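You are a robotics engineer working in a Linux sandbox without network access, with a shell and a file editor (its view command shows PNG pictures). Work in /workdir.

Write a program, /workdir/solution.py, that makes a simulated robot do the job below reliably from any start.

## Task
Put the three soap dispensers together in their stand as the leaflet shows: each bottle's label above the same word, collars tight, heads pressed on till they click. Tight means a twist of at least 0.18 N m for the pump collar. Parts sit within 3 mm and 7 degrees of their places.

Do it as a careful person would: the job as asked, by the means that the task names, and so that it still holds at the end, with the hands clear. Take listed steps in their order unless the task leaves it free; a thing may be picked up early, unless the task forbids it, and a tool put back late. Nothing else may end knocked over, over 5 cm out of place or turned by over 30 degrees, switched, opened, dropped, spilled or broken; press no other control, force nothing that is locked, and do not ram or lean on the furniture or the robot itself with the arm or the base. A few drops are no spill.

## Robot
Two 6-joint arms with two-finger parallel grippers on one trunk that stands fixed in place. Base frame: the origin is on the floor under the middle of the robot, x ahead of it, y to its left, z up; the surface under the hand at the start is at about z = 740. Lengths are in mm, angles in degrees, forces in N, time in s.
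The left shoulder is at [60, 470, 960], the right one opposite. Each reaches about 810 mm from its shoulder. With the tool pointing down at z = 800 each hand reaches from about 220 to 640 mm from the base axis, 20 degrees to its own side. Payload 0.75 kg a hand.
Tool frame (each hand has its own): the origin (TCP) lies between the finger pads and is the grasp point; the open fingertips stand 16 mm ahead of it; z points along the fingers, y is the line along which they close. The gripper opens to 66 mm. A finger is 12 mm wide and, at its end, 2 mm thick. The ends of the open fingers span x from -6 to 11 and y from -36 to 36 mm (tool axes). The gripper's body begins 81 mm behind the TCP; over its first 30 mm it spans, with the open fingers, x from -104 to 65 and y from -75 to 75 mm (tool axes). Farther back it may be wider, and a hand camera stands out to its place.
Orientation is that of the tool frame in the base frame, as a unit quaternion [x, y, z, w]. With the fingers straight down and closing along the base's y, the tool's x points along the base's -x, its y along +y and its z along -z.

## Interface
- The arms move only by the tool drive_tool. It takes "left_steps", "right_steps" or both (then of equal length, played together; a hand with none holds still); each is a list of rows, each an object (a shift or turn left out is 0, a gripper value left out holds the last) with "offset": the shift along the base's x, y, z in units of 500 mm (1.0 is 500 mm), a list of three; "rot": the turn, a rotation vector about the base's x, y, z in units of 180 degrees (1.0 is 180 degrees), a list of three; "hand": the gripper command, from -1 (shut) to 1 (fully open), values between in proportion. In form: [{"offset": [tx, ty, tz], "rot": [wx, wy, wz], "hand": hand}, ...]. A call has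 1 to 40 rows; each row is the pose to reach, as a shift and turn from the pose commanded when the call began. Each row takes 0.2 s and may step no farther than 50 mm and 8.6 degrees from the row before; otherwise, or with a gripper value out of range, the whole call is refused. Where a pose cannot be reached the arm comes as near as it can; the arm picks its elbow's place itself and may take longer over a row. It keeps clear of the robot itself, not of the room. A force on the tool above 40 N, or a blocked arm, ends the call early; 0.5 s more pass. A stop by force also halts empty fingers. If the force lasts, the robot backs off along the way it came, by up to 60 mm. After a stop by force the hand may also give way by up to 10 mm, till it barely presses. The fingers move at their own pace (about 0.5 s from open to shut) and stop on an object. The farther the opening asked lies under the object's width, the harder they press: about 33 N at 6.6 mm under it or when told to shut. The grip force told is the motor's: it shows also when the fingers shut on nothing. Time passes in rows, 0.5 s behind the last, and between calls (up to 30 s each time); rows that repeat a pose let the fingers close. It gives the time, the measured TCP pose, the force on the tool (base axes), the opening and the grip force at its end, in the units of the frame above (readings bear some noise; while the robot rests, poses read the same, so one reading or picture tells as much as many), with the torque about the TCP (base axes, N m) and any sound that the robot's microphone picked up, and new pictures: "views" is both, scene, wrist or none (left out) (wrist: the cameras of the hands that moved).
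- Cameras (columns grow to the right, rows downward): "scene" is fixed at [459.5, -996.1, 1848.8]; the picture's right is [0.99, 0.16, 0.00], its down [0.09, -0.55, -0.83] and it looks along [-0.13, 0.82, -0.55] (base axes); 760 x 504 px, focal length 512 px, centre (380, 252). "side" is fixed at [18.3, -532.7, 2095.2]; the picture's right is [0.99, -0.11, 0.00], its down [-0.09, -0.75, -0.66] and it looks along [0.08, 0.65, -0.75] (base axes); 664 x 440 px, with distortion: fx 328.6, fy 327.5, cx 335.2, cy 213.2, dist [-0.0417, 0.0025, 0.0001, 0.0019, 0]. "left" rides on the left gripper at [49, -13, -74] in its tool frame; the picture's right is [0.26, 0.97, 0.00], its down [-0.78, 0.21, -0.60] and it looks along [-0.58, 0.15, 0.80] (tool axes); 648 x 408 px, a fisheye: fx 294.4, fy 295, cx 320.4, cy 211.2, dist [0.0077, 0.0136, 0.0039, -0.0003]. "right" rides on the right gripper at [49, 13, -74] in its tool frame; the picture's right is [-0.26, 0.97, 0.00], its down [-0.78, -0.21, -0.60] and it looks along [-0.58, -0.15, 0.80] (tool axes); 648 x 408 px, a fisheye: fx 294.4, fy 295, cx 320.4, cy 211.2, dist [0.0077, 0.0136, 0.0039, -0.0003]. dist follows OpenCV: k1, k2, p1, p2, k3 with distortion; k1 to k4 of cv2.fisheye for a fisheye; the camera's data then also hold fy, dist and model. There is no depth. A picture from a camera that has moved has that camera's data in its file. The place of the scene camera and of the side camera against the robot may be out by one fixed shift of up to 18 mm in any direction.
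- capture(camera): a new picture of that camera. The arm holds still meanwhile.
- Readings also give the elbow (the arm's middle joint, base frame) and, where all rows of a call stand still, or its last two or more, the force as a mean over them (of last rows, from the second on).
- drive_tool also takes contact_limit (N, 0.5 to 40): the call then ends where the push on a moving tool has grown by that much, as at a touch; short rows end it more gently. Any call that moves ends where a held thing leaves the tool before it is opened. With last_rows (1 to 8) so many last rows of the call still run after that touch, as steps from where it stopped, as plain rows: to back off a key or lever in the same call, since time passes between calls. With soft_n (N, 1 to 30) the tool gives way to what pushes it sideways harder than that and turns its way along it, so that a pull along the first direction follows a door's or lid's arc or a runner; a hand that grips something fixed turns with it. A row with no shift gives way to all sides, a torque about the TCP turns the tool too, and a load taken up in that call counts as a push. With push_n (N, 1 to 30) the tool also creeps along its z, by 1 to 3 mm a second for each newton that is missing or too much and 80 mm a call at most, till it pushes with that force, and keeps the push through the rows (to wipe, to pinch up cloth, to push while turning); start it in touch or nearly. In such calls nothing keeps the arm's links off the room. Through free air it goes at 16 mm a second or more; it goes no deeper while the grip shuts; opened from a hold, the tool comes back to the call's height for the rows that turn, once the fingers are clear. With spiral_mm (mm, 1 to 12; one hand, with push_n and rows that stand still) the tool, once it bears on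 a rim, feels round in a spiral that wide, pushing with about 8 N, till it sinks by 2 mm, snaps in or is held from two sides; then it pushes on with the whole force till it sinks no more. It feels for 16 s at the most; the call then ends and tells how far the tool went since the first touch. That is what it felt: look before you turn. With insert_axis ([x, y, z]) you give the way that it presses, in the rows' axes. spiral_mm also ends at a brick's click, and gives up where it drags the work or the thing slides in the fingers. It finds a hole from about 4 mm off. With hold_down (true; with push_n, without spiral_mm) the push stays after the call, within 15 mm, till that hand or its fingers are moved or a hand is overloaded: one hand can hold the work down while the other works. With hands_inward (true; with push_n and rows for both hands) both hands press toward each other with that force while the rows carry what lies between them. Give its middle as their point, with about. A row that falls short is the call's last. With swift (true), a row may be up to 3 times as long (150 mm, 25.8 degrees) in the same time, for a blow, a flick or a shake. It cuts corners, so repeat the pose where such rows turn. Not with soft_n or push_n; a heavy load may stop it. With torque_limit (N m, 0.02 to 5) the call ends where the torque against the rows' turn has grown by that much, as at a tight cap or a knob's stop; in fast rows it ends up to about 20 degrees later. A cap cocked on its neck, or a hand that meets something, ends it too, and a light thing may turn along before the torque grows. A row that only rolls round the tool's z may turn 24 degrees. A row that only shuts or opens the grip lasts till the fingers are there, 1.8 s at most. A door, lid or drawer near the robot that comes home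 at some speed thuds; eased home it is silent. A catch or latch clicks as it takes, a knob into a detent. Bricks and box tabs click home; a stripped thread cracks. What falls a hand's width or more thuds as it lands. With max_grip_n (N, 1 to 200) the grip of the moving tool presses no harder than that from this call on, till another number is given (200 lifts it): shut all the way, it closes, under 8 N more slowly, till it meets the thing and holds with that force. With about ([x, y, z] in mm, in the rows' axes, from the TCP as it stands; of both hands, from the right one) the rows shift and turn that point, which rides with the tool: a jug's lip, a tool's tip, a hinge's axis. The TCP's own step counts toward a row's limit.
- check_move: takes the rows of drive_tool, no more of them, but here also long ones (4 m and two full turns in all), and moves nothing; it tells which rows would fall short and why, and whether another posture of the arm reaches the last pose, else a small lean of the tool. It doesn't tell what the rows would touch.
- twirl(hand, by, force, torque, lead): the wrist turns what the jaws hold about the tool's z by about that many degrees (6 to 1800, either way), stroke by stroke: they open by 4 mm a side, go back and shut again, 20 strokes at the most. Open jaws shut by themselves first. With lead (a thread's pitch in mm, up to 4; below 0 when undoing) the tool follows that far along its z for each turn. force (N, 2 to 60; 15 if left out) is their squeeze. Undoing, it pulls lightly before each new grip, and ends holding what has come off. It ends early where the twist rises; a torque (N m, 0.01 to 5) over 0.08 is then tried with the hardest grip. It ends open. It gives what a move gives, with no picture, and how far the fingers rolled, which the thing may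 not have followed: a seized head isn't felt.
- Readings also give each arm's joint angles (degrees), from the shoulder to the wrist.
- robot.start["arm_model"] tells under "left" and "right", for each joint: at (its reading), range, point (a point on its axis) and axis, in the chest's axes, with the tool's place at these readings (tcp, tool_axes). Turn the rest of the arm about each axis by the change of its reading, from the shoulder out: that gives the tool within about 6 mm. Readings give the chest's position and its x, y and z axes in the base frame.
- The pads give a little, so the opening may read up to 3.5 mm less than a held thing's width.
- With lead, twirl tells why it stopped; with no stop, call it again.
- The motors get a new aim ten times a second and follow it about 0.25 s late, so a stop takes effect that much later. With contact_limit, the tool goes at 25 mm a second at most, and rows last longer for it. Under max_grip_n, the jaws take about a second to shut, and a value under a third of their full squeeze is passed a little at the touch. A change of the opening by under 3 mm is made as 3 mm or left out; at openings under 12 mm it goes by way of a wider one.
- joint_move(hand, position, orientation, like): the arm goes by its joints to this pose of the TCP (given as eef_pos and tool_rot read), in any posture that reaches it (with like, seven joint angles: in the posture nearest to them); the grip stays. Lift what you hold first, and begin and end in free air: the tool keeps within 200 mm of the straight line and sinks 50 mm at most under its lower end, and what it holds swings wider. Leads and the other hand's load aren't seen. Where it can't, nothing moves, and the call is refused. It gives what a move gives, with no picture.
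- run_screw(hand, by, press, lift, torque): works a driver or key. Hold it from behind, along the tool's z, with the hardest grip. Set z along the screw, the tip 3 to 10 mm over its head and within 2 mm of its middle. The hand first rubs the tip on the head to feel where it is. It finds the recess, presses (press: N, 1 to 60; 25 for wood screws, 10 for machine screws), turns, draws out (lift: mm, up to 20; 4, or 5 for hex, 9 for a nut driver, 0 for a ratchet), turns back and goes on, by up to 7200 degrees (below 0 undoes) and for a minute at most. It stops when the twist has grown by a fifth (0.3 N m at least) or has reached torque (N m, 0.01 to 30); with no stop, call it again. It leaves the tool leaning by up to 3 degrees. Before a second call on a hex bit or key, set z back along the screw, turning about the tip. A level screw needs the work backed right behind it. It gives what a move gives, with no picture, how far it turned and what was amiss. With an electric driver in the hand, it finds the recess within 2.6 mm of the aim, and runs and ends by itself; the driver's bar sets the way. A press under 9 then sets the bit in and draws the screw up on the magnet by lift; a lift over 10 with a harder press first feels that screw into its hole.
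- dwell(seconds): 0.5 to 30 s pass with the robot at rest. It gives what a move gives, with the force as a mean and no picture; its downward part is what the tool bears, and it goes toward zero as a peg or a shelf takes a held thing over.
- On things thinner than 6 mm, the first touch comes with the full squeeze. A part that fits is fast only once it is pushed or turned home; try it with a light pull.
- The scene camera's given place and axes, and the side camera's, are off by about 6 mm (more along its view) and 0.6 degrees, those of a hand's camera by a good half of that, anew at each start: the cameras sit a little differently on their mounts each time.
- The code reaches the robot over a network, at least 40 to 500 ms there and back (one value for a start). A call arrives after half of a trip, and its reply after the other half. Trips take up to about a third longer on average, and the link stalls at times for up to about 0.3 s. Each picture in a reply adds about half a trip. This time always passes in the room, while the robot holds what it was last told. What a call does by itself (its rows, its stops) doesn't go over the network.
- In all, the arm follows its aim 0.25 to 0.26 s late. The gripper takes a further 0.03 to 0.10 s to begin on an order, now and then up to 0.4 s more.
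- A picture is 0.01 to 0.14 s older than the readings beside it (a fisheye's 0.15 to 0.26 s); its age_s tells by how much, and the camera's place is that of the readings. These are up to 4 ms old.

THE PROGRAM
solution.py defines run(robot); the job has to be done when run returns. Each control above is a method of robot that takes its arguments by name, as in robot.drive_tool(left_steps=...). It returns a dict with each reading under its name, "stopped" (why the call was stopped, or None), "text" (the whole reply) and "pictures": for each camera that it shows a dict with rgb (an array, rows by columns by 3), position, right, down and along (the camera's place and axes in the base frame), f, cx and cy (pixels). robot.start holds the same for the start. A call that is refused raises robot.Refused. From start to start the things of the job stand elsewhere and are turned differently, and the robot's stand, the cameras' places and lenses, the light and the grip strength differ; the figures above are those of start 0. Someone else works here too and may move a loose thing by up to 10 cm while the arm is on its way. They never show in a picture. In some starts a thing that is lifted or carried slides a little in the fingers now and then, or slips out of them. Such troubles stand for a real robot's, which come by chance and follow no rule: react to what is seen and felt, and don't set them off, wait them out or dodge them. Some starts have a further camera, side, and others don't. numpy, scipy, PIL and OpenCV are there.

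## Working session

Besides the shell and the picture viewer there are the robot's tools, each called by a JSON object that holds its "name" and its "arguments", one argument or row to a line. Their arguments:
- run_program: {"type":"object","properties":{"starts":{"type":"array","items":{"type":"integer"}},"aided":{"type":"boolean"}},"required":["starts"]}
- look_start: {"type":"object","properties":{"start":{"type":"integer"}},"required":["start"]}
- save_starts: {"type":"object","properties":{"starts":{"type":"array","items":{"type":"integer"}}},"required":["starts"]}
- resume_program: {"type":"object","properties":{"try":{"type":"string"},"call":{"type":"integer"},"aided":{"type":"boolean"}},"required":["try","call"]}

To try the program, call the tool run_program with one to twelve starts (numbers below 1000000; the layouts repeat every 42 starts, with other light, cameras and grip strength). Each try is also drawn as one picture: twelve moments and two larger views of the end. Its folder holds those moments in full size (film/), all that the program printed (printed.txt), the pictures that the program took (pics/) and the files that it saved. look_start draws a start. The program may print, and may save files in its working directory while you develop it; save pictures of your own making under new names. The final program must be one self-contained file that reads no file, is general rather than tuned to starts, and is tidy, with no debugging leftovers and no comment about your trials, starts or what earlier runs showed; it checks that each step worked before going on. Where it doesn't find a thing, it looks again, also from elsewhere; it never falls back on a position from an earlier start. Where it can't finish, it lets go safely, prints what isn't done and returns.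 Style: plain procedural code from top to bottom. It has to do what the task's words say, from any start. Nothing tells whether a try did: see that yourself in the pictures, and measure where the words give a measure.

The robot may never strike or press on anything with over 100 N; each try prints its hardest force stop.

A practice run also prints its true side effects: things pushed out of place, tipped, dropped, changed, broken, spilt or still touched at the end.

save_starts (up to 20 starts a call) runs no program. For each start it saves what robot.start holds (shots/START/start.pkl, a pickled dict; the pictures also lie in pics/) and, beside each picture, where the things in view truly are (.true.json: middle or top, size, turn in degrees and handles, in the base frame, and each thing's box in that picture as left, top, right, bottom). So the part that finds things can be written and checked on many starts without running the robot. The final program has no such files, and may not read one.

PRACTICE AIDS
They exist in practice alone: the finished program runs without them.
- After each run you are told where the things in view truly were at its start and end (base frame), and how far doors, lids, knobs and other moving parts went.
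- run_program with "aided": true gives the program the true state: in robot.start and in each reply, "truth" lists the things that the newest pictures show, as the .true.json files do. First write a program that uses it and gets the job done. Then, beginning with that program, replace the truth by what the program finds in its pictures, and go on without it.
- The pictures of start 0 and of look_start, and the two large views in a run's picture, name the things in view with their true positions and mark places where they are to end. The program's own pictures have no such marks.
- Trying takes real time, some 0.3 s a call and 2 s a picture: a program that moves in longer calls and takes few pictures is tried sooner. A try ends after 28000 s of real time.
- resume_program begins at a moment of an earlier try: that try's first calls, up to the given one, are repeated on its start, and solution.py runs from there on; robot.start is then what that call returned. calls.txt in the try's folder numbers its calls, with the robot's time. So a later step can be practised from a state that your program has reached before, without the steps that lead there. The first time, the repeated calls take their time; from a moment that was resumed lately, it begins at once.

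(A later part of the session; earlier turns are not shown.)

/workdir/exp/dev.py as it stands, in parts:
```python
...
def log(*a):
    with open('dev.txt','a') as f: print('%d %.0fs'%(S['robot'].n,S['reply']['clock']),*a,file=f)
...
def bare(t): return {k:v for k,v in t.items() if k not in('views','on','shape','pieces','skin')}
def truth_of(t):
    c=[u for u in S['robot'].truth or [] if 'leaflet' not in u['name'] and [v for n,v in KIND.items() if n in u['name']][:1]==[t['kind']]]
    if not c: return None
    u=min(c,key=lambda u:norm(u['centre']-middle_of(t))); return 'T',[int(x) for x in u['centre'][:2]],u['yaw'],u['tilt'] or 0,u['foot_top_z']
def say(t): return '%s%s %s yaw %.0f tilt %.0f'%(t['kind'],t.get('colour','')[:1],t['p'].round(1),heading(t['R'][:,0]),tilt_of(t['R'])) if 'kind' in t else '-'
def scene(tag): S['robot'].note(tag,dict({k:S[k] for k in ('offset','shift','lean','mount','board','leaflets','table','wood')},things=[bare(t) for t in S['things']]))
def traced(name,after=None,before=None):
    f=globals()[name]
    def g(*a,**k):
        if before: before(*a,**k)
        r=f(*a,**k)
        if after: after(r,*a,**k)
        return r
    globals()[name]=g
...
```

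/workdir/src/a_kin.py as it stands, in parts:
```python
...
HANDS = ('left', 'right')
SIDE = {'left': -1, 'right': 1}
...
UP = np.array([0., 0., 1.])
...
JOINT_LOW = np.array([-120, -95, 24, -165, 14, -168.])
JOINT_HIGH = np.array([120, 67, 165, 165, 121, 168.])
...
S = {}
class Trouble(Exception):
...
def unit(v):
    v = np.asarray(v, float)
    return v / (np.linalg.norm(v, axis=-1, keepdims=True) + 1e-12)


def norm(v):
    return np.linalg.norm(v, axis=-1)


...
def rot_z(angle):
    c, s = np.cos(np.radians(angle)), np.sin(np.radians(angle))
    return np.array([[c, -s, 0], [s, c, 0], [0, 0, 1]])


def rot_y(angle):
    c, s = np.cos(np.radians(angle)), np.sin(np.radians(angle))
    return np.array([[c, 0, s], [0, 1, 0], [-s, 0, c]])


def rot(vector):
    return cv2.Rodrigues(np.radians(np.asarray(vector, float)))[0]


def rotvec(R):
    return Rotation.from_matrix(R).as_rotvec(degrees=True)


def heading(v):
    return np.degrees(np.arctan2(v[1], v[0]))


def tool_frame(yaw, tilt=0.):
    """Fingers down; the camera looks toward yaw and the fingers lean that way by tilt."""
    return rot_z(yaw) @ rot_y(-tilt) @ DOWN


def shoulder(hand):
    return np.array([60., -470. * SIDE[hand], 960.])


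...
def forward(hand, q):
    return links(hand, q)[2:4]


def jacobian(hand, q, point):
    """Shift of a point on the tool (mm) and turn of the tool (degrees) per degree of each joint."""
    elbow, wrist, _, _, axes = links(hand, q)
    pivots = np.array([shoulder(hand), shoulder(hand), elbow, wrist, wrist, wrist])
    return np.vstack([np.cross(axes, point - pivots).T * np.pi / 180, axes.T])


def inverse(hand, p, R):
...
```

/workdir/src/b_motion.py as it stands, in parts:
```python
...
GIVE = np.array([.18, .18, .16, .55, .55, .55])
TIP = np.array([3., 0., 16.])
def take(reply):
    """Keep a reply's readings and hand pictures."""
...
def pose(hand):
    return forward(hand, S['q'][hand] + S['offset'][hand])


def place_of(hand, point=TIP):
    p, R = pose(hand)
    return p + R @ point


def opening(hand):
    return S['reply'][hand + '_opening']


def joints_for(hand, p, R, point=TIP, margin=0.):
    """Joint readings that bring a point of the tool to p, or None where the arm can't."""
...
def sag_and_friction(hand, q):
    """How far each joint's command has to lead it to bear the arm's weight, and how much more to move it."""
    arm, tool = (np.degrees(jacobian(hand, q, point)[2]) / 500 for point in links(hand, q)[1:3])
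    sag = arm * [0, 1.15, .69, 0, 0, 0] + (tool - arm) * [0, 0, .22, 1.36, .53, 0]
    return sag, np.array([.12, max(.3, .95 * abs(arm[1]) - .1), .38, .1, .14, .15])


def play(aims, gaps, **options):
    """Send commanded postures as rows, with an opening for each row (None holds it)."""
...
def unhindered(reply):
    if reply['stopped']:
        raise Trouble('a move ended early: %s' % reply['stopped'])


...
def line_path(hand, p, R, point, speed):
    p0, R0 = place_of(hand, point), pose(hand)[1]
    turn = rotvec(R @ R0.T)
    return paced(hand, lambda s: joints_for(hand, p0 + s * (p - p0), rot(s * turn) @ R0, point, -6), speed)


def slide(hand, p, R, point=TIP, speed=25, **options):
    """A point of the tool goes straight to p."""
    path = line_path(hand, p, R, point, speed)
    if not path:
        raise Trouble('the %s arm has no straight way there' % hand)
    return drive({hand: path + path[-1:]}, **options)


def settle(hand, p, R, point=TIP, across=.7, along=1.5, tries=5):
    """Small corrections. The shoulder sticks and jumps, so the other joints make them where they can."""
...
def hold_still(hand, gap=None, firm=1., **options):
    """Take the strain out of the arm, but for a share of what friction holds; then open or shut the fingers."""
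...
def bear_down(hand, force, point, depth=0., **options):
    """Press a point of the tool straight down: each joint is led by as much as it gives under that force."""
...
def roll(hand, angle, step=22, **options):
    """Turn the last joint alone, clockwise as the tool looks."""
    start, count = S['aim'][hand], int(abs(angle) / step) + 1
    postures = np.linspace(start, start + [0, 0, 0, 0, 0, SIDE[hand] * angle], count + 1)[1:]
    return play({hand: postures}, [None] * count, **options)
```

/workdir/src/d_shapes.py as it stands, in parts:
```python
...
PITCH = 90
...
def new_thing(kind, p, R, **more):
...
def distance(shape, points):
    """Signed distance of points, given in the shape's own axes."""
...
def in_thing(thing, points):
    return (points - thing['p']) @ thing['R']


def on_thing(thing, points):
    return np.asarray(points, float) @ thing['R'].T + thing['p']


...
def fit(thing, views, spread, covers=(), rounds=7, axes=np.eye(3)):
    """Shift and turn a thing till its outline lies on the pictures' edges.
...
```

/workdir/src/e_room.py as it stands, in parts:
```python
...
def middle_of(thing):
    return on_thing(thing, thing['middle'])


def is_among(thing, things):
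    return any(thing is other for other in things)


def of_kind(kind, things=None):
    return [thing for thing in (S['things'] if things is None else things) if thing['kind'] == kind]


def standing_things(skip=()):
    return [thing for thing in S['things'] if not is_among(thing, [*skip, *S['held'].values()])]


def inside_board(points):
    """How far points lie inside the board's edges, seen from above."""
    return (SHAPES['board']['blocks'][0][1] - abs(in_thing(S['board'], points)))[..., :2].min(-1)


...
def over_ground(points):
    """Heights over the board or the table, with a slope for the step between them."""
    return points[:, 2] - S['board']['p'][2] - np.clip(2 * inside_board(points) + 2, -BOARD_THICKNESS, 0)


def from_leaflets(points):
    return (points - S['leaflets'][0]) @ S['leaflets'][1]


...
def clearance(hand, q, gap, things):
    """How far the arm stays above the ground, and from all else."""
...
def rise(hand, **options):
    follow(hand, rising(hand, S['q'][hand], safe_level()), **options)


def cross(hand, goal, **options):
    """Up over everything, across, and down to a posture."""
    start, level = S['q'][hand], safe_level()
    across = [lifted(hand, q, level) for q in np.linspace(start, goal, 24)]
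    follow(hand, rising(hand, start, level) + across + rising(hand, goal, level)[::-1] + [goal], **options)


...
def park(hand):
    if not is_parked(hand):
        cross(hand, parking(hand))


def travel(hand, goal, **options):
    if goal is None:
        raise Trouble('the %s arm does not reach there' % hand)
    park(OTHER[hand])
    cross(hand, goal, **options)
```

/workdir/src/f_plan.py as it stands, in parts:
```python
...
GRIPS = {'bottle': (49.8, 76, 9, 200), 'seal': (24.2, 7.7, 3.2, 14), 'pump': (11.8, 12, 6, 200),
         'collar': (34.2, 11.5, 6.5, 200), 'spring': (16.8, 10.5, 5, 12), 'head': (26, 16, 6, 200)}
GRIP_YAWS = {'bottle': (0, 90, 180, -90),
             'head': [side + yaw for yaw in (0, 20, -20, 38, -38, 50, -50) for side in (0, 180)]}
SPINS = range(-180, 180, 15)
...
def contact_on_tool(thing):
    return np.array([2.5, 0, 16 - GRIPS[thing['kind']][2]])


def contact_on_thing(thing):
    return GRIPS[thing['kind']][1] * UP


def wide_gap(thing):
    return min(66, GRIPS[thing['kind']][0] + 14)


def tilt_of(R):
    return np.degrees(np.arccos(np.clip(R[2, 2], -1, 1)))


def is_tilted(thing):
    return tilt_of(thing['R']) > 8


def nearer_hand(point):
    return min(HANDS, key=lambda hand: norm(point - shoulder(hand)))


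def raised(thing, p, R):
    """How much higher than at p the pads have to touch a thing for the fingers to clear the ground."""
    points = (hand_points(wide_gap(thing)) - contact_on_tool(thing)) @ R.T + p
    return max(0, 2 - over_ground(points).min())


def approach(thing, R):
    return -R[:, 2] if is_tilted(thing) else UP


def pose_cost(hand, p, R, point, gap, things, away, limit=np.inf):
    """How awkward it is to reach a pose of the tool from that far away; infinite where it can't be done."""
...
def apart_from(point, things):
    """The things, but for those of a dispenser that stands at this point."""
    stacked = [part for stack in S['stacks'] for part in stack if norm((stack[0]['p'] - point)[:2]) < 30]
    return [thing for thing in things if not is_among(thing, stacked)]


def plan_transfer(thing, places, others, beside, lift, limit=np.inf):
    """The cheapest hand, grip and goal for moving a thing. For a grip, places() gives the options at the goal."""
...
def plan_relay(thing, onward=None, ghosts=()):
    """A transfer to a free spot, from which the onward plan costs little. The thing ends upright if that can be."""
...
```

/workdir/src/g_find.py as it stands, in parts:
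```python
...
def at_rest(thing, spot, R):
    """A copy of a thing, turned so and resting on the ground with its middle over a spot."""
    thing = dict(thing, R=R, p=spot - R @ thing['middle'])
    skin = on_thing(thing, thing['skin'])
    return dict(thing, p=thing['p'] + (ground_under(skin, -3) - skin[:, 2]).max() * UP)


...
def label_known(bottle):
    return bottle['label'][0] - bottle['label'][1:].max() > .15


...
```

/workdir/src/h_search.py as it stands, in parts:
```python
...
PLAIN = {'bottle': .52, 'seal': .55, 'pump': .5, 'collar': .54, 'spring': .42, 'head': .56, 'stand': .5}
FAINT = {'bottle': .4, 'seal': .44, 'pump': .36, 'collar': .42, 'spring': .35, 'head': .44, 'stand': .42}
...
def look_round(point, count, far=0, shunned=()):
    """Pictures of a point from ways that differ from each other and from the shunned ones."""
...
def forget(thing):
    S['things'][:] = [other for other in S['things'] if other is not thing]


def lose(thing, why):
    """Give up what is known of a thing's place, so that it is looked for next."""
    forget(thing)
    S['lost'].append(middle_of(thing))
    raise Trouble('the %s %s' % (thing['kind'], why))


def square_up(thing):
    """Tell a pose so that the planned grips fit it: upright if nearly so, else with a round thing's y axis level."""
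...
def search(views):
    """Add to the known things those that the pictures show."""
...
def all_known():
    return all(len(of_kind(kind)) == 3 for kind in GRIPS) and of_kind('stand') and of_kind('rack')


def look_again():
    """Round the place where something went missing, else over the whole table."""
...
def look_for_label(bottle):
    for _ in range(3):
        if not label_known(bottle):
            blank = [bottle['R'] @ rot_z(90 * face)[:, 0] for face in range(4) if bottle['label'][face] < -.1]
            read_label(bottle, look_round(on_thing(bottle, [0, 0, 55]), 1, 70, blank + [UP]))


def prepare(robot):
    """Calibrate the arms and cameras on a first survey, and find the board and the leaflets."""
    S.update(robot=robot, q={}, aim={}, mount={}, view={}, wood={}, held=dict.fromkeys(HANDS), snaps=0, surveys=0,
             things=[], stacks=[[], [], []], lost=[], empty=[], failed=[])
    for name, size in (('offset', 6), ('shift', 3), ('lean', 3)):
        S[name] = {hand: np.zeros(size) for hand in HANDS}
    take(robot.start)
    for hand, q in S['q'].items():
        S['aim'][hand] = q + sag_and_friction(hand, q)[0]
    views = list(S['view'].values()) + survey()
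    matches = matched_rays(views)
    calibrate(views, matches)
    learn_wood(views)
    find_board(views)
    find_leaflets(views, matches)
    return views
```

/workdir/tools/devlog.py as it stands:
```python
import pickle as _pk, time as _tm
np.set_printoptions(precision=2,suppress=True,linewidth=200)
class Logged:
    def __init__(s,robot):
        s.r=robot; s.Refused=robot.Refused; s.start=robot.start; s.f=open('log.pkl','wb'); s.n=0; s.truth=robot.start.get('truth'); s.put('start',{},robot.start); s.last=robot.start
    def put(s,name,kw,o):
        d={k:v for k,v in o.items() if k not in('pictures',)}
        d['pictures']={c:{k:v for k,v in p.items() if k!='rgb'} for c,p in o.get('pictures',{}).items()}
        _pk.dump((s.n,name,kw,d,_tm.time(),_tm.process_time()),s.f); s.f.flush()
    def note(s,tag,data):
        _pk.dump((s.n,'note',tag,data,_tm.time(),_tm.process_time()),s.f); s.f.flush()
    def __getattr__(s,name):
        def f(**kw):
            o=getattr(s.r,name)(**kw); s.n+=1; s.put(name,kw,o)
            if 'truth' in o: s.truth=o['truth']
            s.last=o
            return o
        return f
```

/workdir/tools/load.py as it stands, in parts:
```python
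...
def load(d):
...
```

```bash
cd /workdir
cat > src/i_handle.py <<'EOF'


# ---------------------------------------------------------------- picking up and putting down

def keep_hold(thing, p, R):
    thing['hold'] = {'p': R.T @ (thing['p'] - p), 'R': R.T @ thing['R']}


def follow_tool(thing, p, R):
    thing['p'], thing['R'] = p + R @ thing['hold']['p'], R @ thing['hold']['R']


def is_gripping(hand, width):
    return width - 5 < opening(hand) < width + 2.5


def back_off(hand, height=38):
    """Straight up with the fingers as they are; then they open wide for a picture."""
    goal, R = place_of(hand) + height * UP, pose(hand)[1]
    if line_path(hand, goal, R, TIP, 15):
        unhindered(slide(hand, goal, R, speed=15, gap=66, late=True, views='wrist'))
    else:
        rise(hand, gap=66, late=True, views='wrist')


def grip_pose(thing, grip):
    p, R = on_thing(thing, contact_on_thing(thing)), thing['R'] @ grip
    return p + raised(thing, p, R) * UP, R


def pick(thing, hand, grip):
    kind, point = thing['kind'], contact_on_tool(thing)
    width, _, _, squeeze = GRIPS[kind]
    p, R = grip_pose(thing, grip)
    travel(hand, joints_for(hand, p + 45 * approach(thing, R), R, point), gap=66, views='wrist')
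    slant = 2.5 * is_tilted(thing)
    seen = fit(thing, [S['view'][hand]], [2, 2, .7, slant, slant, 2 * (kind in GRIP_YAWS)], standing_things([thing]))
    if seen['score'] < FAINT[kind]:
        lose(thing, 'is no longer where it was')
    thing.update(seen, source={'p': seen['p'], 'R': seen['R']})
    p, R = grip_pose(thing, grip)
    unhindered(slide(hand, p + (2 if kind == 'seal' else 1) * UP, R, point, 15, gap=wide_gap(thing)))
    settle(hand, p, R, point, 1.5, 1 if kind == 'seal' else 2)
    hold_still(hand, 0, max_grip_n=squeeze)
    if not is_gripping(hand, width):
        S['empty'] += [middle_of(thing)] * (opening(hand) < 3)
        hold_still(hand, max(opening(hand), wide_gap(thing)))
        back_off(hand)
        lose(thing, 'did not come between the fingers')
    keep_hold(thing, *pose(hand))
    thing['hold']['p'][1] -= on_thing(thing['hold'], contact_on_thing(thing))[1]
    S['held'][hand] = thing
    if kind == 'pump' and not is_tilted(thing):
        unhindered(slide(hand, place_of(hand, point) + 85 * UP, pose(hand)[1], point, 20))


def look_at_load(hand):
    """Measure in the newest picture how the held thing sits between the fingers."""
    thing, view = S['held'][hand], S['view'][hand]
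    kind, axes = thing['kind'], view['tool'][1]
    follow_tool(thing, *view['tool'])
    held = dict(thing, pivot=contact_on_thing(thing))
    seen = fit(held, [view], [1.5, .5, .7, .5, .5 if kind == 'seal' else 1.5, 1], axes=axes)
    if seen['score'] < PLAIN[kind] + .04 or is_tilted(thing['source']):
        for spread in ([3, .7, 2.5, 1.5, 6, 1.5], [4, .7, 3, 3, 14, 3]):
            slipped = fit(held, [view], spread, axes=axes)
            seen = slipped if slipped['score'] > seen['score'] + .05 else seen
    if seen['score'] < FAINT[kind] - .04:
        raise Trouble('the %s does not show between the fingers as it should' % kind)
    thing.update(p=seen['p'], R=seen['R'])
    keep_hold(thing, *view['tool'])


def carry_to(hand, p, R, level=0., speed=10, within=0.):
    """Bring the held thing to a pose; its point at that level counts. Returns how much too high it stays."""
    hold = S['held'][hand]['hold']
    point, p, R = on_thing(hold, level * UP), p + level * R[:, 2], R @ hold['R'].T
    unhindered(slide(hand, p, R, point, speed))
    if within and place_of(hand, point)[2] - p[2] < 5:
        settle(hand, p, R, point, within, 1.8, 4)
    return place_of(hand, point)[2] - p[2]


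def let_go(hand):
    thing = S['held'][hand]
    hold_still(hand, GRIPS[thing['kind']][0] + (9 if thing['kind'] == 'bottle' else 4.5))
    S['held'][hand] = None
    back_off(hand)


def set_down(hand, p, R, height=45):
    """Put the held thing on the ground, or back into the rack, and see how it has come to rest."""
    thing = S['held'][hand]
    kind, hold = thing['kind'], thing['hold']
    over = joints_for(hand, p + height * UP, R @ hold['R'].T, hold['p'], -6)
    travel(hand, over, views='wrist')
    if height > 45:
        carry_to(hand, p + 78 * UP, R, -73, within=2)
    elif not thing.get('unsure'):
        look_at_load(hand)
        R = forward(hand, over + S['offset'][hand])[1] @ thing['hold']['R'] if tilt_of(R) > 3 else R
        R = R if joints_for(hand, p, R @ thing['hold']['R'].T, thing['hold']['p']) is not None else thing['R']
        p = at_rest(thing, p + R @ thing['middle'], R)['p']
    carry_to(hand, p + 2 * UP, R, speed=8)
    let_go(hand)
    resting = dict(thing, p=p, R=R)
    if height == 45 and tilt_of(R) < 40:
        resting = at_rest(thing, middle_of(resting), rot(unit(np.cross(R[:, 2], UP)) * tilt_of(R)) @ R)
    far = 2.5 + thing['radius'] * np.radians(tilt_of(R)) / 2
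    thing.update(fit(resting, [S['view'][hand]], [far, far, .7, 0, 0, 3 * (kind in GRIP_YAWS)], standing_things([thing])))
    if thing['score'] < PLAIN[kind] or is_tilted(thing):
        forget(thing)
        S['lost'].append(middle_of(thing))
    square_up(thing)


def relay(thing, plan):
    pick(thing, plan['hand'], plan['grip'])
    thing['spare'] = plan
    set_down(plan['hand'], plan['p'], plan['R'])


def put_back(hand):
    """After trouble: find out whether the hand still holds its thing, and if so put it where it can stay."""
    thing = S['held'][hand]
    hold_still(hand)
    follow_tool(thing, *pose(hand))
    if not is_gripping(hand, GRIPS[thing['kind']][0]) and opening(hand) < 8 or thing.get('returns', 0) > 2:
        let_go(hand)
        thing['returns'] = 0
        lose(thing, 'has left the hand')
    place = thing.get('spare') or thing['source']
    thing.update(unsure=True, returns=thing.get('returns', 0) + 1)
    set_down(hand, place['p'], place['R'], 88 if thing['kind'] == 'pump' and not is_tilted(place) else 45)


# ---------------------------------------------------------------- fitting the parts

STEPS = ('bottle', 'seal', 'pump', 'collar', 'spring', 'head')
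# A part's seat over the origin of the one before it, how high over its seat it is measured, and the room it needs.
SEATS = {'bottle': (12, 38, 70), 'seal': (100.6, 21, 42), 'pump': (9, 88, 95), 'collar': (-11.6, 58, 70),
         'spring': (18, 40, 50), 'head': (33.5, 25, 45)}
# The way down: heights over the seat, the level on the part that has to be in line there, and within how many mm.
STAGES = {'bottle': [(26, 0, .9), (2, 0, 0)], 'seal': [(9.5, 0, .7), (3.2, 0, 0)],
          'pump': [(78, -73, 2.5), (29, -25, .8), (2, -25, 0)], 'collar': [(32, 15, 1.5), (21.5, 15, .6), (7, 15, 0)],
          'spring': [(28, 0, 1.2), (18, 0, .8), (3, 0, 0)], 'head': [(13, 0, .7), (5, 0, 0)]}


def seat_in(pocket):
    """Where the next part of a dispenser goes."""
    stack = S['stacks'][pocket]
    below = stack[3] if len(stack) == 5 else stack[-1] if stack else None
    foot = on_thing(of_kind('stand')[0], [0, (pocket - 1) * PITCH, 0]) if below is None else below['p']
    return foot + SEATS[STEPS[len(stack)]][0] * UP


def plan_fitting(thing, pocket, others):
    stand, seat = of_kind('stand')[0], seat_in(pocket)
    contact, spins = seat + contact_on_thing(thing), [0] if thing['kind'] in GRIP_YAWS else SPINS

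    def places(grip):
        return [(0, contact, stand['R'] @ rot_z(spin) @ grip) for spin in spins if tilt_of(-grip) < 60]
    return plan_transfer(thing, places, others, apart_from(seat, others), SEATS[thing['kind']][2], 260)


def viewing_posture(hand, seat, R):
    """Over the seat, and so far aside that the camera sees it past the held part."""
    thing = S['held'][hand]
    hold, tool = thing['hold'], R @ thing['hold']['R'].T
    over = seat + SEATS[thing['kind']][1] * UP
    eye, sight = over + tool @ (S['mount'][hand][0] - hold['p']), tool @ rot_y(-10) @ UP
    target = seat + (10 if thing['kind'] in ('collar', 'seal') else 0) * UP
    back = unit(tool[:, 0] * [1, 1, 0])
    aside = (target - eye - sight * (target - eye)[2] / sight[2]) @ back
    aside = -26 if thing['kind'] == 'bottle' else np.clip(aside, -45, 45)
    for share in (1, .6, .3):
        q = joints_for(hand, over + share * aside * back, tool, hold['p'])
        if q is not None and clearance(hand, q, opening(hand), standing_things())[1] > 6:
            return q
    return joints_for(hand, over, tool, hold['p'], -6)


def look_at_seat(hand, pocket):
    """Measure in the newest picture where the part is that takes the held one."""
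    stack = S['stacks'][pocket]
    below = stack[min(len(stack), 4) - 1] if stack else of_kind('stand')[0]
    covers = [thing for thing in S['things'] if thing is not below]
    spin = .4 * (below['kind'] in ('stand', 'bottle'))
    seen = fit(below, [S['view'][hand]], [1.8, 1.8, 1.2, 0, 0, spin], covers)
    if seen['count'] > 20:
        if seen['score'] < FAINT[below['kind']]:
            S['doubt'].append(pocket)
            raise Trouble('the %s does not show where it was' % below['kind'])
        below.update(seen)


def press_home(hand, snaps):
    hold = S['held'][hand]['hold']
    for force in (12, 16, 22, 28):
        if S['snaps'] == snaps:
            bear_down(hand, force, on_thing(hold, 16 * UP), 1)


def lower_onto(hand, seat, R):
    """Down the stages; where the part catches, up again and a little aside. Returns whether it went all the way."""
    stages = STAGES[S['held'][hand]['kind']]
    for aside in ((0, 0), (1.2, 0), (-1.2, 0), (0, 1.2), (0, -1.2)):
        goal = seat + R @ [*aside, 0]
        if all(carry_to(hand, goal + height * UP, R, level, 10 if within else 6, within) < 5.5
               for height, level, within in stages):
            return True
        carry_to(hand, goal + stages[0][0] * UP, R)
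        hold_still(hand, views='wrist')
        look_at_load(hand)
    return False


def inspect(part, stack, views):
    """Whether a part sits on its seat. Its pose is updated either way; one that doesn't show at all is lost."""
    kind, covers = part['kind'], [thing for thing in S['things'] if thing is not part]
    spin, depth = 2 * (kind in GRIP_YAWS), 1 if kind == 'spring' else 2.5
    for last in (False, True):
        views = views + (look_round(middle_of(part) + 8 * UP, 2, 10 + 50 * (kind == 'bottle')) if last or not views else [])
        level = fit(part, views, [1.8, 1.8, depth, 0, 0, spin], covers)
        free = max((fit(part, views, [size, size, 2 * size, 4 * size, 4 * size, spin], covers) for size in (1.5, 3)),
                   key=lambda pose: pose['score'])
        astray = tilt_of(free['R']) > 6 or norm(free['p'] - part['p']) > 5
        if level['score'] > max(FAINT[kind], free['score'] - .05 if astray else 0) and level['p'][2] < part['p'][2] + 4:
            if last or level['score'] > PLAIN[kind]:
                part.update(level)
                return True
    stack.pop()
    part.update(max(level, free, key=lambda pose: pose['score']))
    if square_up(part)['score'] < FAINT[kind]:
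        lose(part, 'is not on its seat')
    return False


def fit_part(thing, pocket, plan):
    hand, kind, stack = plan['hand'], thing['kind'], S['stacks'][pocket]
    pick(thing, hand, plan['grip'])
    thing['spare'] = None
    travel(hand, viewing_posture(hand, seat_in(pocket), plan['R']), views='wrist')
    look_at_load(hand)
    look_at_seat(hand, pocket)
    seat, snaps = seat_in(pocket), S['snaps']
    R = rot_z(heading(plan['R'][:, 0])) if kind not in GRIP_YAWS else of_kind('stand')[0]['R']
    carry_to(hand, seat + SEATS[kind][1] * UP, R, speed=12)
    if not lower_onto(hand, seat, R):
        raise Trouble('the %s does not go onto its seat' % kind)
    if kind == 'head':
        press_home(hand, snaps)
    thing.update(p=seat + {'collar': 6, 'head': .5}.get(kind, 0) * UP, R=R, turned=0, tight=False)
    stack.append(thing)
    let_go(hand)
    if not inspect(thing, stack, [S['view'][hand]]):
        raise Trouble('the %s sits askew' % kind)
    if kind == 'head' and S['snaps'] == snaps:
        stack.pop()
        raise Trouble('the head did not click')


def install(kind):
    """Fit one more part of a kind, the hardest first; or move it to where that is easier."""
    parts = loose_parts(kind)
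    pockets = [k for k, stack in enumerate(S['stacks']) if len(stack) == STEPS.index(kind)]
    shares = [list(enumerate(order)) for order in itertools.permutations(pockets, len(parts))]
    if kind == 'bottle':
        shares = [[(k, of_kind('stand')[0]['colours'].index(bottle['colour'])) for k, bottle in enumerate(parts)]]
        for bottle in parts:
            if not is_tilted(bottle):
                look_for_label(bottle)
    plans = {}
    for k, pocket in set(itertools.chain(*shares)):
        ready = (kind == 'pump' or not is_tilted(parts[k])) and (kind != 'bottle' or label_known(parts[k]))
        plans[k, pocket] = plan_fitting(parts[k], pocket, standing_things([parts[k]])) if ready else {'cost': np.inf}
    share = min(shares, key=lambda pairs: sum(min(plans[pair]['cost'], 130) for pair in pairs))
    for k, pocket in sorted(share, key=lambda pair: -plans[pair]['cost']):
        part, plan = parts[k], plans[k, pocket]
        if plan['cost'] > 85 and (kind != 'pump' or plan['cost'] == np.inf):
            detour = plan_relay(part, lambda moved, others: plan_fitting(moved, pocket, others))
            if detour['cost'] < 2 * plan['cost'] - 40:
                return relay(part, detour)
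        if plan['cost'] < np.inf:
            return fit_part(part, pocket, plan)
    lose(parts[S['troubles'] % len(parts)], 'is out of reach')


def loose_parts(kind):
    return [thing for thing in of_kind(kind) if not any(is_among(thing, stack) for stack in S['stacks'])]


# ---------------------------------------------------------------- tightening a collar

# A collar is run down with a light grip by this many degrees, and then drawn tight to this twist (N m).
RUN_DOWN, TIGHT = 690, .26
THREAD = 3 / 360


def twist_felt(hand):
    return -np.dot(S['reply'][hand + '_wrist_torque'], pose(hand)[1][:, 2])


def turn_collar(hand, collar, angle, step, **options):
    before = S['q'][hand][5]
    reply = roll(hand, angle, step, **options)
    collar['turned'] += SIDE[hand] * (S['q'][hand][5] - before)
    return reply['stopped']


def draw_tight(hand, collar):
    """Turn slowly till the twist rises, and then bit by bit till it is enough."""
    turn_collar(hand, collar, 6, 1.6)
    free = min(twist_felt(hand), .1)
    if not turn_collar(hand, collar, 70, 2, torque_limit=.2):
        return False
    for _ in range(6):
        turn_collar(hand, collar, 2, 1.1)
        if twist_felt(hand) - max(free, 0) > TIGHT:
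            return True
    return False


def tighten(stack):
    bottle, collar = stack[0], stack[3]
    hand, covers = nearer_hand(collar['p']), [thing for thing in S['things'] if thing is not collar]

    def rim():
        return np.r_[collar['p'][:2], bottle['p'][2] + 106.5 - min(6, THREAD * collar['turned'])]

    def upright():
        return tool_frame(heading(-pose(hand)[1][:, 0]))
    centre = np.array([0, 0, 16.])
    over = joints_for(hand, rim() + 38 * UP, tool_frame(heading(rim() - shoulder(hand))), centre, -5)
    travel(hand, None if over is None else np.r_[over[:5], 0], gap=66, views='wrist')
    seen = fit(collar, [S['view'][hand]], [2, 2, 1.5, 0, 0, 0], covers)
    if seen['score'] < FAINT['collar']:
        S['doubt'].append([other is stack for other in S['stacks']].index(True))
        raise Trouble('the collar does not show where it was')
    collar.update(seen)
    unhindered(slide(hand, rim(), upright(), centre, 12, gap=54))
    for _ in range(12):
        light = min(232, RUN_DOWN - collar['turned'])
        firm = light < 25
        roll(hand, -SIDE[hand] * S['q'][hand][5] - (25 if firm else light / 2))
        settle(hand, rim(), upright(), centre + [2.5 * firm, 0, 0], 1, 2.5, 3)
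        hold_still(hand, 0, max_grip_n=200 if firm else 15)
        gripping = is_gripping(hand, GRIPS['collar'][0])
        if gripping and firm:
            collar['tight'] = draw_tight(hand, collar)
        elif gripping and turn_collar(hand, collar, light, 22, torque_limit=.15):
            collar['turned'] = max(collar['turned'], RUN_DOWN - 232)
        hold_still(hand, 54, firm=0)
        if collar['tight'] or not gripping:
            break
    roll(hand, -SIDE[hand] * S['q'][hand][5])
    for _ in range(3):
        back_off(hand)
        seen = fit(dict(collar, p=rim() - 2.5 * UP), [S['view'][hand]], [3, 3, 1.5, 0, 0, 0], covers)
        if norm((seen['p'] - collar['p'])[:2]) < 4.5 or seen['score'] < FAINT['collar']:
            break
        # The bottle has jammed aslant in its pocket.
        unhindered(slide(hand, seen['p'] + 2.5 * UP, upright(), centre, 12, gap=54))
        hold_still(hand, 0, max_grip_n=8)
        slide(hand, rim(), upright(), centre, 3)
        hold_still(hand, 54, firm=0)
    if seen['score'] > FAINT['collar']:
        collar.update(seen)
    if not collar['tight']:
        raise Trouble('the collar has not come tight')
EOF
cat > src/j_stand.py <<'EOF'


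# ---------------------------------------------------------------- sliding the stand to where both arms reach it

STAND_CONTACT = np.array([3., 0., 9.])


def stand_in_reach(stand):
    pockets = on_thing(stand, [[0, k * PITCH, 0] for k in (-1, 0, 1)])
    left, right = (norm((pockets - shoulder(hand))[:, :2]) for hand in HANDS)
    return right.max() < 622 and np.minimum(left, right).max() < 552


def stand_ways(stand):
    """Rows of poses for the stand: a turn on the spot if it lies crosswise, else ways to the board's front."""
    board, shares = S['board'], np.linspace(0, 1, 9)
    turn = (heading(board['R'][:, 0]) - heading(stand['R'][:, 0]) + 90) % 180 - 90
    if abs(turn) > 35:
        pivot = stand['p'] + 56 * stand['R'][:, 1] * np.sign(stand['R'][0, 1])
        return [[dict(stand, R=rot_z(s * angle) @ stand['R'], p=pivot + rot_z(s * angle) @ (stand['p'] - pivot))
                 for s in shares] for angle in (turn, turn - 180 * np.sign(turn))]
    goal = np.array([0, -48, stand['p'][2]])
    goal[0] = max(300, (46 - 175 - in_thing(board, goal)[0]) / board['R'][0, 0])
    return [[dict(stand, R=rot_z(min(1, 1.5 * s) * turn) @ stand['R'],
                  p=stand['p'] + (goal - stand['p']) * np.clip([s + lag * np.sin(np.pi * s), s - lag * np.sin(np.pi * s), 0], 0, 1))
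             for s in shares] for lag in (0, .15, .3, -.15)]


def in_the_way(way):
    """The loose things that the stand would touch or, where it ends, crowd."""
    def is_near(thing):
        gaps = [distance(ghost['shape'], in_thing(ghost, on_thing(thing, thing['skin'])) * [1, 1, 0]).min() for ghost in way]
        moving = [gap for gap, ghost in zip(gaps, way) if gap < gaps[0] - 3]
        return min(moving + [99]) < (40 if thing['kind'] == 'bottle' else 18) or gaps[-1] < 40 * stand_in_reach(way[-1])
    return [thing for thing in S['things'] if thing['kind'] not in ('stand', 'rack', 'pump') and is_near(thing)]


def way_cost(way):
    rack = of_kind('rack')[0]
    gaps = [distance(rack['shape'], in_thing(rack, on_thing(ghost, ghost['skin'] * [1, 1, .1]))).min() for ghost in way]
    overhang = [-inside_board(on_thing(ghost, ghost['skin'])).min() for ghost in way]
    return len(in_the_way(way)) + max(0, min(gaps[0], 20) - min(gaps)) + max(0, max(overhang) - max(overhang[0], 5)) / 8


def plan_pull(way):
    """The hand and the grip, on a wall between the pockets or for a turn on the near end, that go farthest."""
    stand, best = way[0], {'cost': 0}
    turning = norm(way[-1]['R'] - stand['R']).max() > .6
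    walls = [(-125.5 * np.sign(stand['R'][0, 1]), 19, 34)] if turning else [(45, 38.3, 52), (-45, 38.3, 52)]
    others = [thing for thing in S['things'] if thing['kind'] != 'stand']
    for hand, (at, width, gap), yaw, tilt in itertools.product(HANDS, walls, (0, 180), (0, 12, -12, 24, -24, 35)):
        grip, contact, costs = tool_frame(yaw, tilt), np.array([0, at, 25]), []
        for ghost in way:
            cost = pose_cost(hand, on_thing(ghost, contact), ghost['R'] @ grip, STAND_CONTACT, gap, others, 45 * UP)
            if cost == np.inf:
                break
            costs.append(cost + abs(tilt))
            if max(costs) - 60 * (len(costs) - 1) < best['cost']:
                best = {'cost': max(costs) - 60 * (len(costs) - 1), 'hand': hand, 'grip': grip, 'contact': contact,
                        'width': width, 'gap': gap, 'count': len(costs)}
    if 'hand' not in best:
        raise Trouble('no arm can pull the stand')
    return best


def haul(hand, p, R, force):
    """Go straight to a pose with the joints led by as much as they give under a force."""
    path = line_path(hand, p, R, STAND_CONTACT, 14)
    if not path:
        raise Trouble('the %s arm has no straight way there' % hand)
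    aims = []
    for q in [S['q'][hand], *path]:
        sag, friction = sag_and_friction(hand, q)
        torque = force @ np.degrees(jacobian(hand, q, forward(hand, q)[0])[:3]) / 1000
        aims.append(q + sag + friction * np.sign(path[-1] - S['q'][hand]) + GIVE * torque)
    aims = [aim + (S['aim'][hand] - aims[0]) * max(0, 1 - row / 3) for row, aim in enumerate(aims)]
    return play({hand: aims[1:] + aims[-1:]}, [None] * len(aims))


def pull(way):
    stand, plan = of_kind('stand')[0], plan_pull(way)
    hand, grip, contact = plan['hand'], plan['grip'], plan['contact']
    others = standing_things([stand])
    travel(hand, joints_for(hand, on_thing(stand, contact) + 45 * UP, stand['R'] @ grip, STAND_CONTACT), gap=66, views='wrist')
    seen = fit(stand, [S['view'][hand]], [2, 2, 1, 0, 0, .7], others)
    if seen['score'] < FAINT['stand']:
        lose(stand, 'is no longer where it was')
    stand.update(seen)
    unhindered(slide(hand, on_thing(stand, contact), stand['R'] @ grip, STAND_CONTACT, 15, gap=plan['gap']))
    settle(hand, on_thing(stand, contact), stand['R'] @ grip, STAND_CONTACT, 1.5, 2.5, 3)
    hold_still(hand, 0, max_grip_n=200)
    gripping, lag = is_gripping(hand, plan['width']), np.zeros(3)
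    keep_hold(stand, *pose(hand))
    for ghost in way[1:plan['count']] if gripping else ():
        p = on_thing(ghost, contact)
        force = 8 * unit((p - place_of(hand, STAND_CONTACT)) * [1, 1, 0]) + np.clip(lag, -6, 6)
        stopped = haul(hand, p, ghost['R'] @ grip, force)['stopped']
        miss = p - place_of(hand, STAND_CONTACT)
        lag += .4 * miss
        if stopped or norm(miss) > 22:
            break
    hold_still(hand, plan['gap'], firm=0)
    follow_tool(stand, *pose(hand))
    stand.update(R=rot_z(heading(stand['R'][:, 0])), p=np.r_[stand['p'][:2], seen['p'][2]])
    back_off(hand, 50)
    views = [S['view'][hand]] + look_round(middle_of(stand), 1, 150)
    stand.update(fit(stand, views, [4, 4, 1, 0, 0, 2.5], others))
    if stand['score'] < FAINT['stand']:
        lose(stand, 'is not where the hand left it')


def bring_stand():
    """Clear the way by one thing, or if it is clear pull the stand along it."""
    way = min(stand_ways(of_kind('stand')[0]), key=way_cost)
    for thing in sorted(in_the_way(way), key=lambda thing: thing['kind'] != 'bottle'):
        plan = plan_relay(thing, ghosts=way) if thing.get('cleared', 0) < 3 else {'cost': np.inf}
        if plan['cost'] < np.inf:
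            thing['cleared'] = thing.get('cleared', 0) + 1
            return relay(thing, plan)
    pull(way)
EOF
cat > src/k_run.py <<'EOF'


# ---------------------------------------------------------------- the job

def check_stack(pocket):
    """Look closely at a dispenser's top part, or at its empty pocket."""
    stack, stand = S['stacks'][pocket], of_kind('stand')[0]
    if stack:
        inspect(stack[-1], stack, [])
        return
    views = look_round(middle_of(stand), 2, 150)
    stand.update(fit(stand, views, [4, 4, 1, 0, 0, 2.5], standing_things([stand])))
    if stand['score'] < FAINT['stand']:
        lose(stand, 'is no longer where it was')


def next_move():
    """Do the one thing that the job needs next."""
    kind = STEPS[min(len(stack) for stack in S['stacks'])]
    holding = [hand for hand in HANDS if S['held'][hand] is not None]
    slack = [stack for stack in S['stacks'] if len(stack) > 3 and not stack[3]['tight']]
    ready = of_kind('stand') and of_kind('rack') and len(of_kind('bottle')) == 3 and loose_parts(kind)
    if holding:
        put_back(holding[0])
    elif S['lost'] or not ready or S['surveys'] < 2 and not all_known() and not S['stacks'][0]:
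        look_again()
    elif S['doubt']:
        check_stack(S['doubt'].pop())
    elif not any(S['stacks']) and not stand_in_reach(of_kind('stand')[0]):
        bring_stand()
    elif slack:
        tighten(slack[0])
    else:
        install(kind)


def run(robot):
    first_views = prepare(robot)
    for _ in range(130):
        if all(len(stack) == len(STEPS) for stack in S['stacks']) or S['troubles'] > 24 or S['surveys'] > 6:
            break
        try:
            if first_views:
                views, first_views = first_views, None
                search(views)
            next_move()
        except Trouble as trouble:
            print('Trying again, as %s.' % trouble)
            S['troubles'] += 1
            S['failed'] += [(hand, place_of(hand), pose(hand)[1]) for hand in HANDS]
    for hand in HANDS * 2:
        try:
            if S['held'][hand] is not None:
                put_back(hand)
            park(hand)
        except Trouble as trouble:
            print('While clearing the hands, %s.' % trouble)
    for pocket, stack in enumerate(S['stacks'], 1):
        undone = list(STEPS[len(stack):]) + ['tightening'] * (len(stack) > 3 and not stack[3]['tight'])
        print('Dispenser %d: %s' % (pocket, 'not done: ' + ', '.join(undone) if undone else 'done'))
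EOF
sed -i "s/things=\[\], stacks=\[\[\], \[\], \[\]\], lost=\[\], empty=\[\], failed=\[\])/troubles=0, things=[], stacks=[[], [], []], lost=[], doubt=[], empty=[], failed=[])/" src/h_search.py; grep -n "troubles" src/h_search.py; cat tools/load.py
```

```text
157:             troubles=0, things=[], stacks=[[], [], []], lost=[], doubt=[], empty=[], failed=[])
import pickle,glob,json,numpy as np
from PIL import Image
def load(d):
    L=[];f=open(d+'/log.pkl','rb')
    while True:
        try: L.append(pickle.load(f))
        except (EOFError,pickle.UnpicklingError): break
    files={c:sorted(glob.glob(f'{d}/pics/*_{c}.png'),key=lambda s:int(s.split('/')[-1].split('_')[0])) for c in ('left','right','scene','side')}
    for l in L:
        if l[1]!='note':
            for c,p in l[3]['pictures'].items():
                if files[c]: p['file']=files[c].pop(0)
    return L
def rgb(p): return np.array(Image.open(p['file']).convert('RGB'))
```

```bash
cd /workdir
cat > exp/p1.py <<'EOF'
def dv(t): return '%s %s s%.2f'%(say(t),truth_of(t),t.get('score',0))
def pl(p): return 'inf' if p['cost']==np.inf else '%s cost %.0f grip %.0f/%.0f'%(p['hand'],p['cost'],heading(-p['grip'][:,0]),tilt_of(-p['grip'])*np.sign(-p['grip'][2,0]+1e-9))
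_fit=fit
def fit(t,views,spread,*a,**k):
    import sys
    r=_fit(t,views,spread,*a,**k); who=sys._getframe(1).f_code.co_name
    if who=='<genexpr>': who=sys._getframe(2).f_code.co_name
    if who in('pick','look_at_load','look_at_seat','inspect','set_down','tighten','pull','check_stack'):
        log('   ',who,t['kind'],'d',(r['p']-t['p']).round(1),rotvec(r['R']@t['R'].T).round(1),'s%.2f/%d'%(r['score'],r['count']),truth_of(r) or '')
        S['robot'].note('fit',(who,bare(t),bare(r),[v['hand'] for v in views],spread))
    return r
traced('fit_part',before=lambda t,k,p:log('FIT',dv(t),'pocket',k,pl(p),'cpu %.0f'%_tm.process_time()))
traced('relay',before=lambda t,p:log('RELAY',dv(t),pl(p),'to',p['p'].round(),'lean %.0f'%tilt_of(p['R']),'cpu %.0f'%_tm.process_time()))
traced('pull',before=lambda w:log('PULL',dv(w[0]),'to',say(w[-1])))
traced('plan_pull',lambda r,w:log('   ',pl(r),r['contact'],r['count']))
traced('haul',lambda r,h,p,R,f:log('    haul',(place_of(h,STAND_CONTACT)-p).round(1),rotvec(pose(h)[1]@R.T).round(1),f.round(),opening(h)))
traced('tighten',before=lambda s:log('TIGHTEN',dv(s[3])))
traced('turn_collar',lambda r,h,c,a,s,**k:log('    turn %.0f'%c['turned'],'twist %.2f'%twist_felt(h),opening(h),(place_of(h,np.array([0,0,16.]))-c['p']).round(1),'STOP' if r else ''))
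traced('carry_to',lambda r,h,p,R,level=0.,speed=10,within=0.:log('    carry %.0f'%p[2],(place_of(h,on_thing(S['held'][h]['hold'],level*UP))-p-level*R[:,2]).round(1)))
traced('is_gripping',lambda r,h,w:log('    grip',opening(h),r))
traced('put_back',before=lambda h:log('PUT BACK',h))
traced('look_again',before=lambda:log('LOOK AGAIN',S['lost']))
traced('bear_down',lambda r,h,f,*a,**k:log('    press',f,place_of(h)[2].round(1)))
traced('look_for_label',lambda r,b:log('    label',b['colour'],b['label'].round(2)))
_print=print
def print(*a): _print(*a); log('##',*a)
_run=run
def run(robot):
    try: _run(Logged(robot))
    finally: scene('end')
    if S['robot'].truth: final_report()
def final_report():
    st=of_kind('stand')
    if st and any(S['stacks']):
        for k in (-1,1): look_round(on_thing(st[0],[0,45*k,110]),1,130)
        for h in HANDS: park(h)
EOF
cat > tools/mock.py <<'EOF'
import sys,os,pickle,copy,time
os.environ['OPENBLAS_NUM_THREADS']='1'
import glob
for _f in sorted(glob.glob('/workdir/src/*.py'))+['/workdir/tools/devlog.py','/workdir/exp/dev.py']: exec(compile(open(_f).read(),_f,'exec'))
W=[]; EV=[]
def sag_and_friction(h,q): return np.zeros(6),np.zeros(6)
GIVE=np.zeros(6)
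def keep_view(h,p): S['view'][h]=dict(hand=h,tool=pose(h),eye=place_of(h,S['mount'][h][0]))
def true_of(t,r=14):
    c=[w for w in W if w['kind']==t['kind'] and norm(middle_of(w)-middle_of(t))<r]
    return min(c,key=lambda w:norm(middle_of(w)-middle_of(t))) if c else None
def fit(t,views,spread,covers=(),rounds=7,axes=None):
    w=true_of(t)
    if w is None: return dict(t,score=.1,count=100)
    R=w['R'] if t['kind'] in('bottle','head','stand') else rot(unit(np.cross(t['R'][:,2],w['R'][:,2]))*np.degrees(np.arccos(np.clip(t['R'][:,2]@w['R'][:,2],-1,1))))@t['R']
    if t['kind']=='spring' and t['R'][:,2]@w['R'][:,2]<0: R=t['R']
    return dict(t,p=middle_of(w)-R@t['middle'],R=R,score=.65,count=100)
def read_label(b,v): b['label']=np.array([1.,0,0,0])
def search(views):
    for w in W:
        if not any(true_of(t) is w for t in S['things']):
            t=dict(w,score=.6,label=np.array([1.,0,0,0])); S['things'].append(square_up(t) if t['kind'] not in('stand','rack') else t)
def prepare(robot):
    S.update(robot=robot, q={}, aim={}, mount={}, view={}, wood={}, held=dict.fromkeys(HANDS), snaps=0, surveys=1,troubles=0, things=[], stacks=[[], [], []], lost=[], doubt=[], empty=[], failed=[])
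    for name, size in (('offset', 6), ('shift', 3), ('lean', 3)): S[name] = {hand: np.zeros(size) for hand in HANDS}
    S.update({k:SC[k] for k in('board','leaflets','table')}); S['mount']={h:(np.array([49,13.*SIDE[h],-74]),None) for h in HANDS}
    take(robot.start); S['aim']=dict(S['q']); return [1]
def press_home(h,s): S['snaps']+=1; true_of(dict(S['held'][h],p=place_of(h,S['held'][h]['hold']['p'])))['snap']=1
class M:
    class Refused(Exception): pass
    def __init__(s):
        s.c={'left':(np.array([330,60,1000.]),tool_frame(-10)),'right':(np.array([400,-330,960.]),tool_frame(-20,20))}; s.o=dict(clock=0,pictures={},text='',stopped=None); s.held={}; s.turn=0; s.worst={}
        for h in HANDS: s.o.update({h+'_eef_pos':list(s.c[h][0]),h+'_tool_rot':list(Rotation.from_matrix(s.c[h][1]).as_quat()),h+'_opening':66.})
        s.start=dict(s.o)
    def hit(s,what,v):
        if v<0 and v<s.worst.get(what,0)-1: s.worst[what]=v; log('   COLLISION',what,'%.1f'%v); EV.append('%s %.0f@%d'%(what,v,S['robot'].n))
    def drive_tool(s,views=None,**kw):
        o=dict(s.o,pictures={},stopped=None,text='')
        for h in HANDS:
            rows=kw.get(h+'_steps')
            if not rows: continue
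            assert 1<=len(rows)<=40,len(rows); p0,R0=s.c[h]; n=len(rows); o[h+'_wrist_torque']=[0,0,0]
            for r in rows:
                p,R=p0+500*np.array(r['offset']),rot(180*np.array(r['rot']))@R0; a=rotvec(R@s.c[h][1].T)
                assert norm(p-s.c[h][0])<50 and (norm(a)<8.6 or norm(a)<24 and norm(np.cross(a,R[:,2]))<.5),(norm(p-s.c[h][0]),a)
                s.c[h]=p,R; w=s.held.get(h); q=inverse(h,p,R)
                if np.any(q<JOINT_LOW-7) or np.any(q>JOINT_HIGH+7): s.hit('joint',-np.maximum(JOINT_LOW-q,q-JOINT_HIGH).max())
                if w is not None:
                    follow_tool(w,p,R)
                    if w['kind']=='collar' and w.get('on'):
                        w['tw']=w.get('tw',0)-a[2]; w['p']=w['on']-UP*min(6,w['tw']/120); w['R']=np.eye(3)
                        if w['tw']>728:
                            o[h+'_wrist_torque']=[0,0,(w['tw']-728)*.1]
                            if 'torque_limit' in kw: o['stopped']='torque'; break
                    else:
                        sk=on_thing(w,w['skin']); s.hit('load-ground',over_ground(sk).min()+3); s.hit('load-leaflet',from_leaflets(sk).min()+6)
                        for u in W:
                            if u is not w and not(norm((u['p']-w['p'])[:2])<6 or w['kind']=='pump' and u['kind']=='rack'): s.hit('%s-%s'%(w['kind'],u['kind']),distance(u['shape'],in_thing(u,sk)).min()+1)
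                if 'hand' in r:
                    gap=33*(r['hand']+1)
                    if gap==0 and w is None:
                        c=[u for u in W if u['kind'] in GRIPS and norm(on_thing(u,contact_on_thing(u))-p-R@contact_on_tool(u))<9 or u['kind']=='stand' and distance(u['shape'],in_thing(u,p+R@STAND_CONTACT))<0]
                        c.sort(key=lambda u:-GRIPS.get(u['kind'],[0])[0])
                        if c: w=s.held[h]=c[0]; keep_hold(w,p,R); gap=GRIPS[w['kind']][0]-1 if w['kind']!='stand' else 38 if abs(in_thing(w,p)[1])<90 else 19
                    elif gap==0: gap=o[h+'_opening']
                    elif w is not None:
                        del s.held[h]
                        if w['kind']=='stand': pass
                        elif w['p'][2]>S['board']['p'][2]+10 and tilt_of(w['R'])<5:
                            if not w.get('on',np.zeros(1)).any() if 0 else 'on' not in w:
                                w['p']=w['p']-UP*{'bottle':2,'seal':3.2,'pump':2,'collar':1,'spring':3,'head':4.5}[w['kind']]; w['on']=w['p'].copy().view(np.ndarray).tolist()
                        elif tilt_of(w['R'])<45: w.update(at_rest(w,middle_of(w),rot(unit(np.cross(w['R'][:,2],UP))*tilt_of(w['R']))@w['R']))
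                        else: w.update(at_rest(w,middle_of(w),w['R']))
                    o[h+'_opening']=gap
                ab,be=clearance(h,q,o[h+'_opening'],[u for u in W if u is not s.held.get(h)]); s.hit('ground',ab); s.hit('hand',be+1)
            o[h+'_eef_pos']=list(p); o[h+'_tool_rot']=list(Rotation.from_matrix(R).as_quat())
            if views: o['pictures'][h]={}
        o['clock']=s.o['clock']+.2*n+.8; s.o=o; return o
exec(compile(open('/workdir/exp/p1.py').read(),'p1','exec'))
_print=lambda *a:None
import builtins
for k in sys.argv[1:]:
    SC=pickle.load(open('/tmp/scene%s.pkl'%k,'rb')); W[:]=[dict(new_thing(t['kind'],t['p'],t['R']),**{n:t[n] for n in('colour','colours') if n in t}) for t in SC['things']]; EV.clear()
    os.makedirs('/tmp/mock/%s'%k,exist_ok=True); os.chdir('/tmp/mock/%s'%k); open('dev.txt','w'); t0=time.process_time()
    run(M()); D=open('dev.txt').read()
    builtins.print(k,len(W),[len(s) for s in S['stacks']],'relays',D.count('RELAY'),'pulls',D.count('PULL'),'troubles',S['troubles'],'calls',S['robot'].n,'t %.0f cpu %.0f'%(S['reply']['clock'],time.process_time()-t0),EV,flush=True)
EOF
ls /tmp/scene*.pkl | tr '\n' ' '; python - <<'EOF'
import pickle
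s=pickle.load(open('/tmp/scene2.pkl','rb')); print(s.keys(),[ (t['kind']) for t in s['things']],s['things'][0].keys(),s['board'].keys())
EOF
python tools/mock.py 2
```

```text
/tmp/scene0.pkl /tmp/scene1.pkl /tmp/scene10.pkl /tmp/scene11.pkl /tmp/scene12.pkl /tmp/scene13.pkl /tmp/scene15.pkl /tmp/scene17.pkl /tmp/scene18.pkl /tmp/scene2.pkl /tmp/scene21.pkl /tmp/scene22.pkl /tmp/scene24.pkl /tmp/scene28.pkl /tmp/scene29.pkl /tmp/scene3.pkl /tmp/scene30.pkl /tmp/scene31.pkl /tmp/scene32.pkl /tmp/scene33.pkl /tmp/scene35.pkl /tmp/scene36.pkl /tmp/scene37.pkl /tmp/scene39.pkl /tmp/scene4.pkl /tmp/scene5.pkl /tmp/scene6.pkl /tmp/scene7.pkl /tmp/scene8.pkl dict_keys(['board', 'leaflets', 'things', 'offset', 'shift', 'lean', 'mount']) ['bottle', 'bottle', 'bottle', 'stand', 'rack', 'pump', 'pump', 'pump', 'seal', 'seal', 'seal', 'collar', 'head', 'head', 'collar', 'head', 'collar', 'spring', 'spring', 'spring'] dict_keys(['kind', 'shape', 'p', 'R', 'pieces', 'skin', 'middle', 'radius', 'spacing', 'pivot', 'score', 'count', 'merit', 'colour', 'label']) dict_keys(['kind', 'shape', 'p', 'R', 'pieces', 'skin', 'middle', 'radius', 'spacing', 'pivot', 'score', 'count'])Traceback (most recent call last):
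  File "p1", line 29, in run
    class M:
    
  File "/workdir/src/k_run.py", line 38, in run
    first_views = prepare(robot)
  File "/workdir/tools/mock.py", line 26, in prepare
    S.update({k:SC[k] for k in('board','leaflets','table')}); S['mount']={h:(np.array([49,13.*SIDE[h],-74]),None) for h in HANDS}
                ~~^^^
KeyError: 'table'

During handling of the above exception, another exception occurred:

Traceback (most recent call last):
  File "/workdir/tools/mock.py", line 85, in <module>
    run(M()); D=open('dev.txt').read()
    ~~~^^^^^
  File "p1", line 30, in run
    class Refused(Exception): pass
             ^^^^^^^^^^^^
  File "/workdir/exp/dev.py", line 11, in scene
    def scene(tag): S['robot'].note(tag,dict({k:S[k] for k in ('offset','shift','lean','mount','board','leaflets','table','wood')},things=[bare(t) for t in S['things']]))
                                                ~^^^
KeyError: 'board'
```

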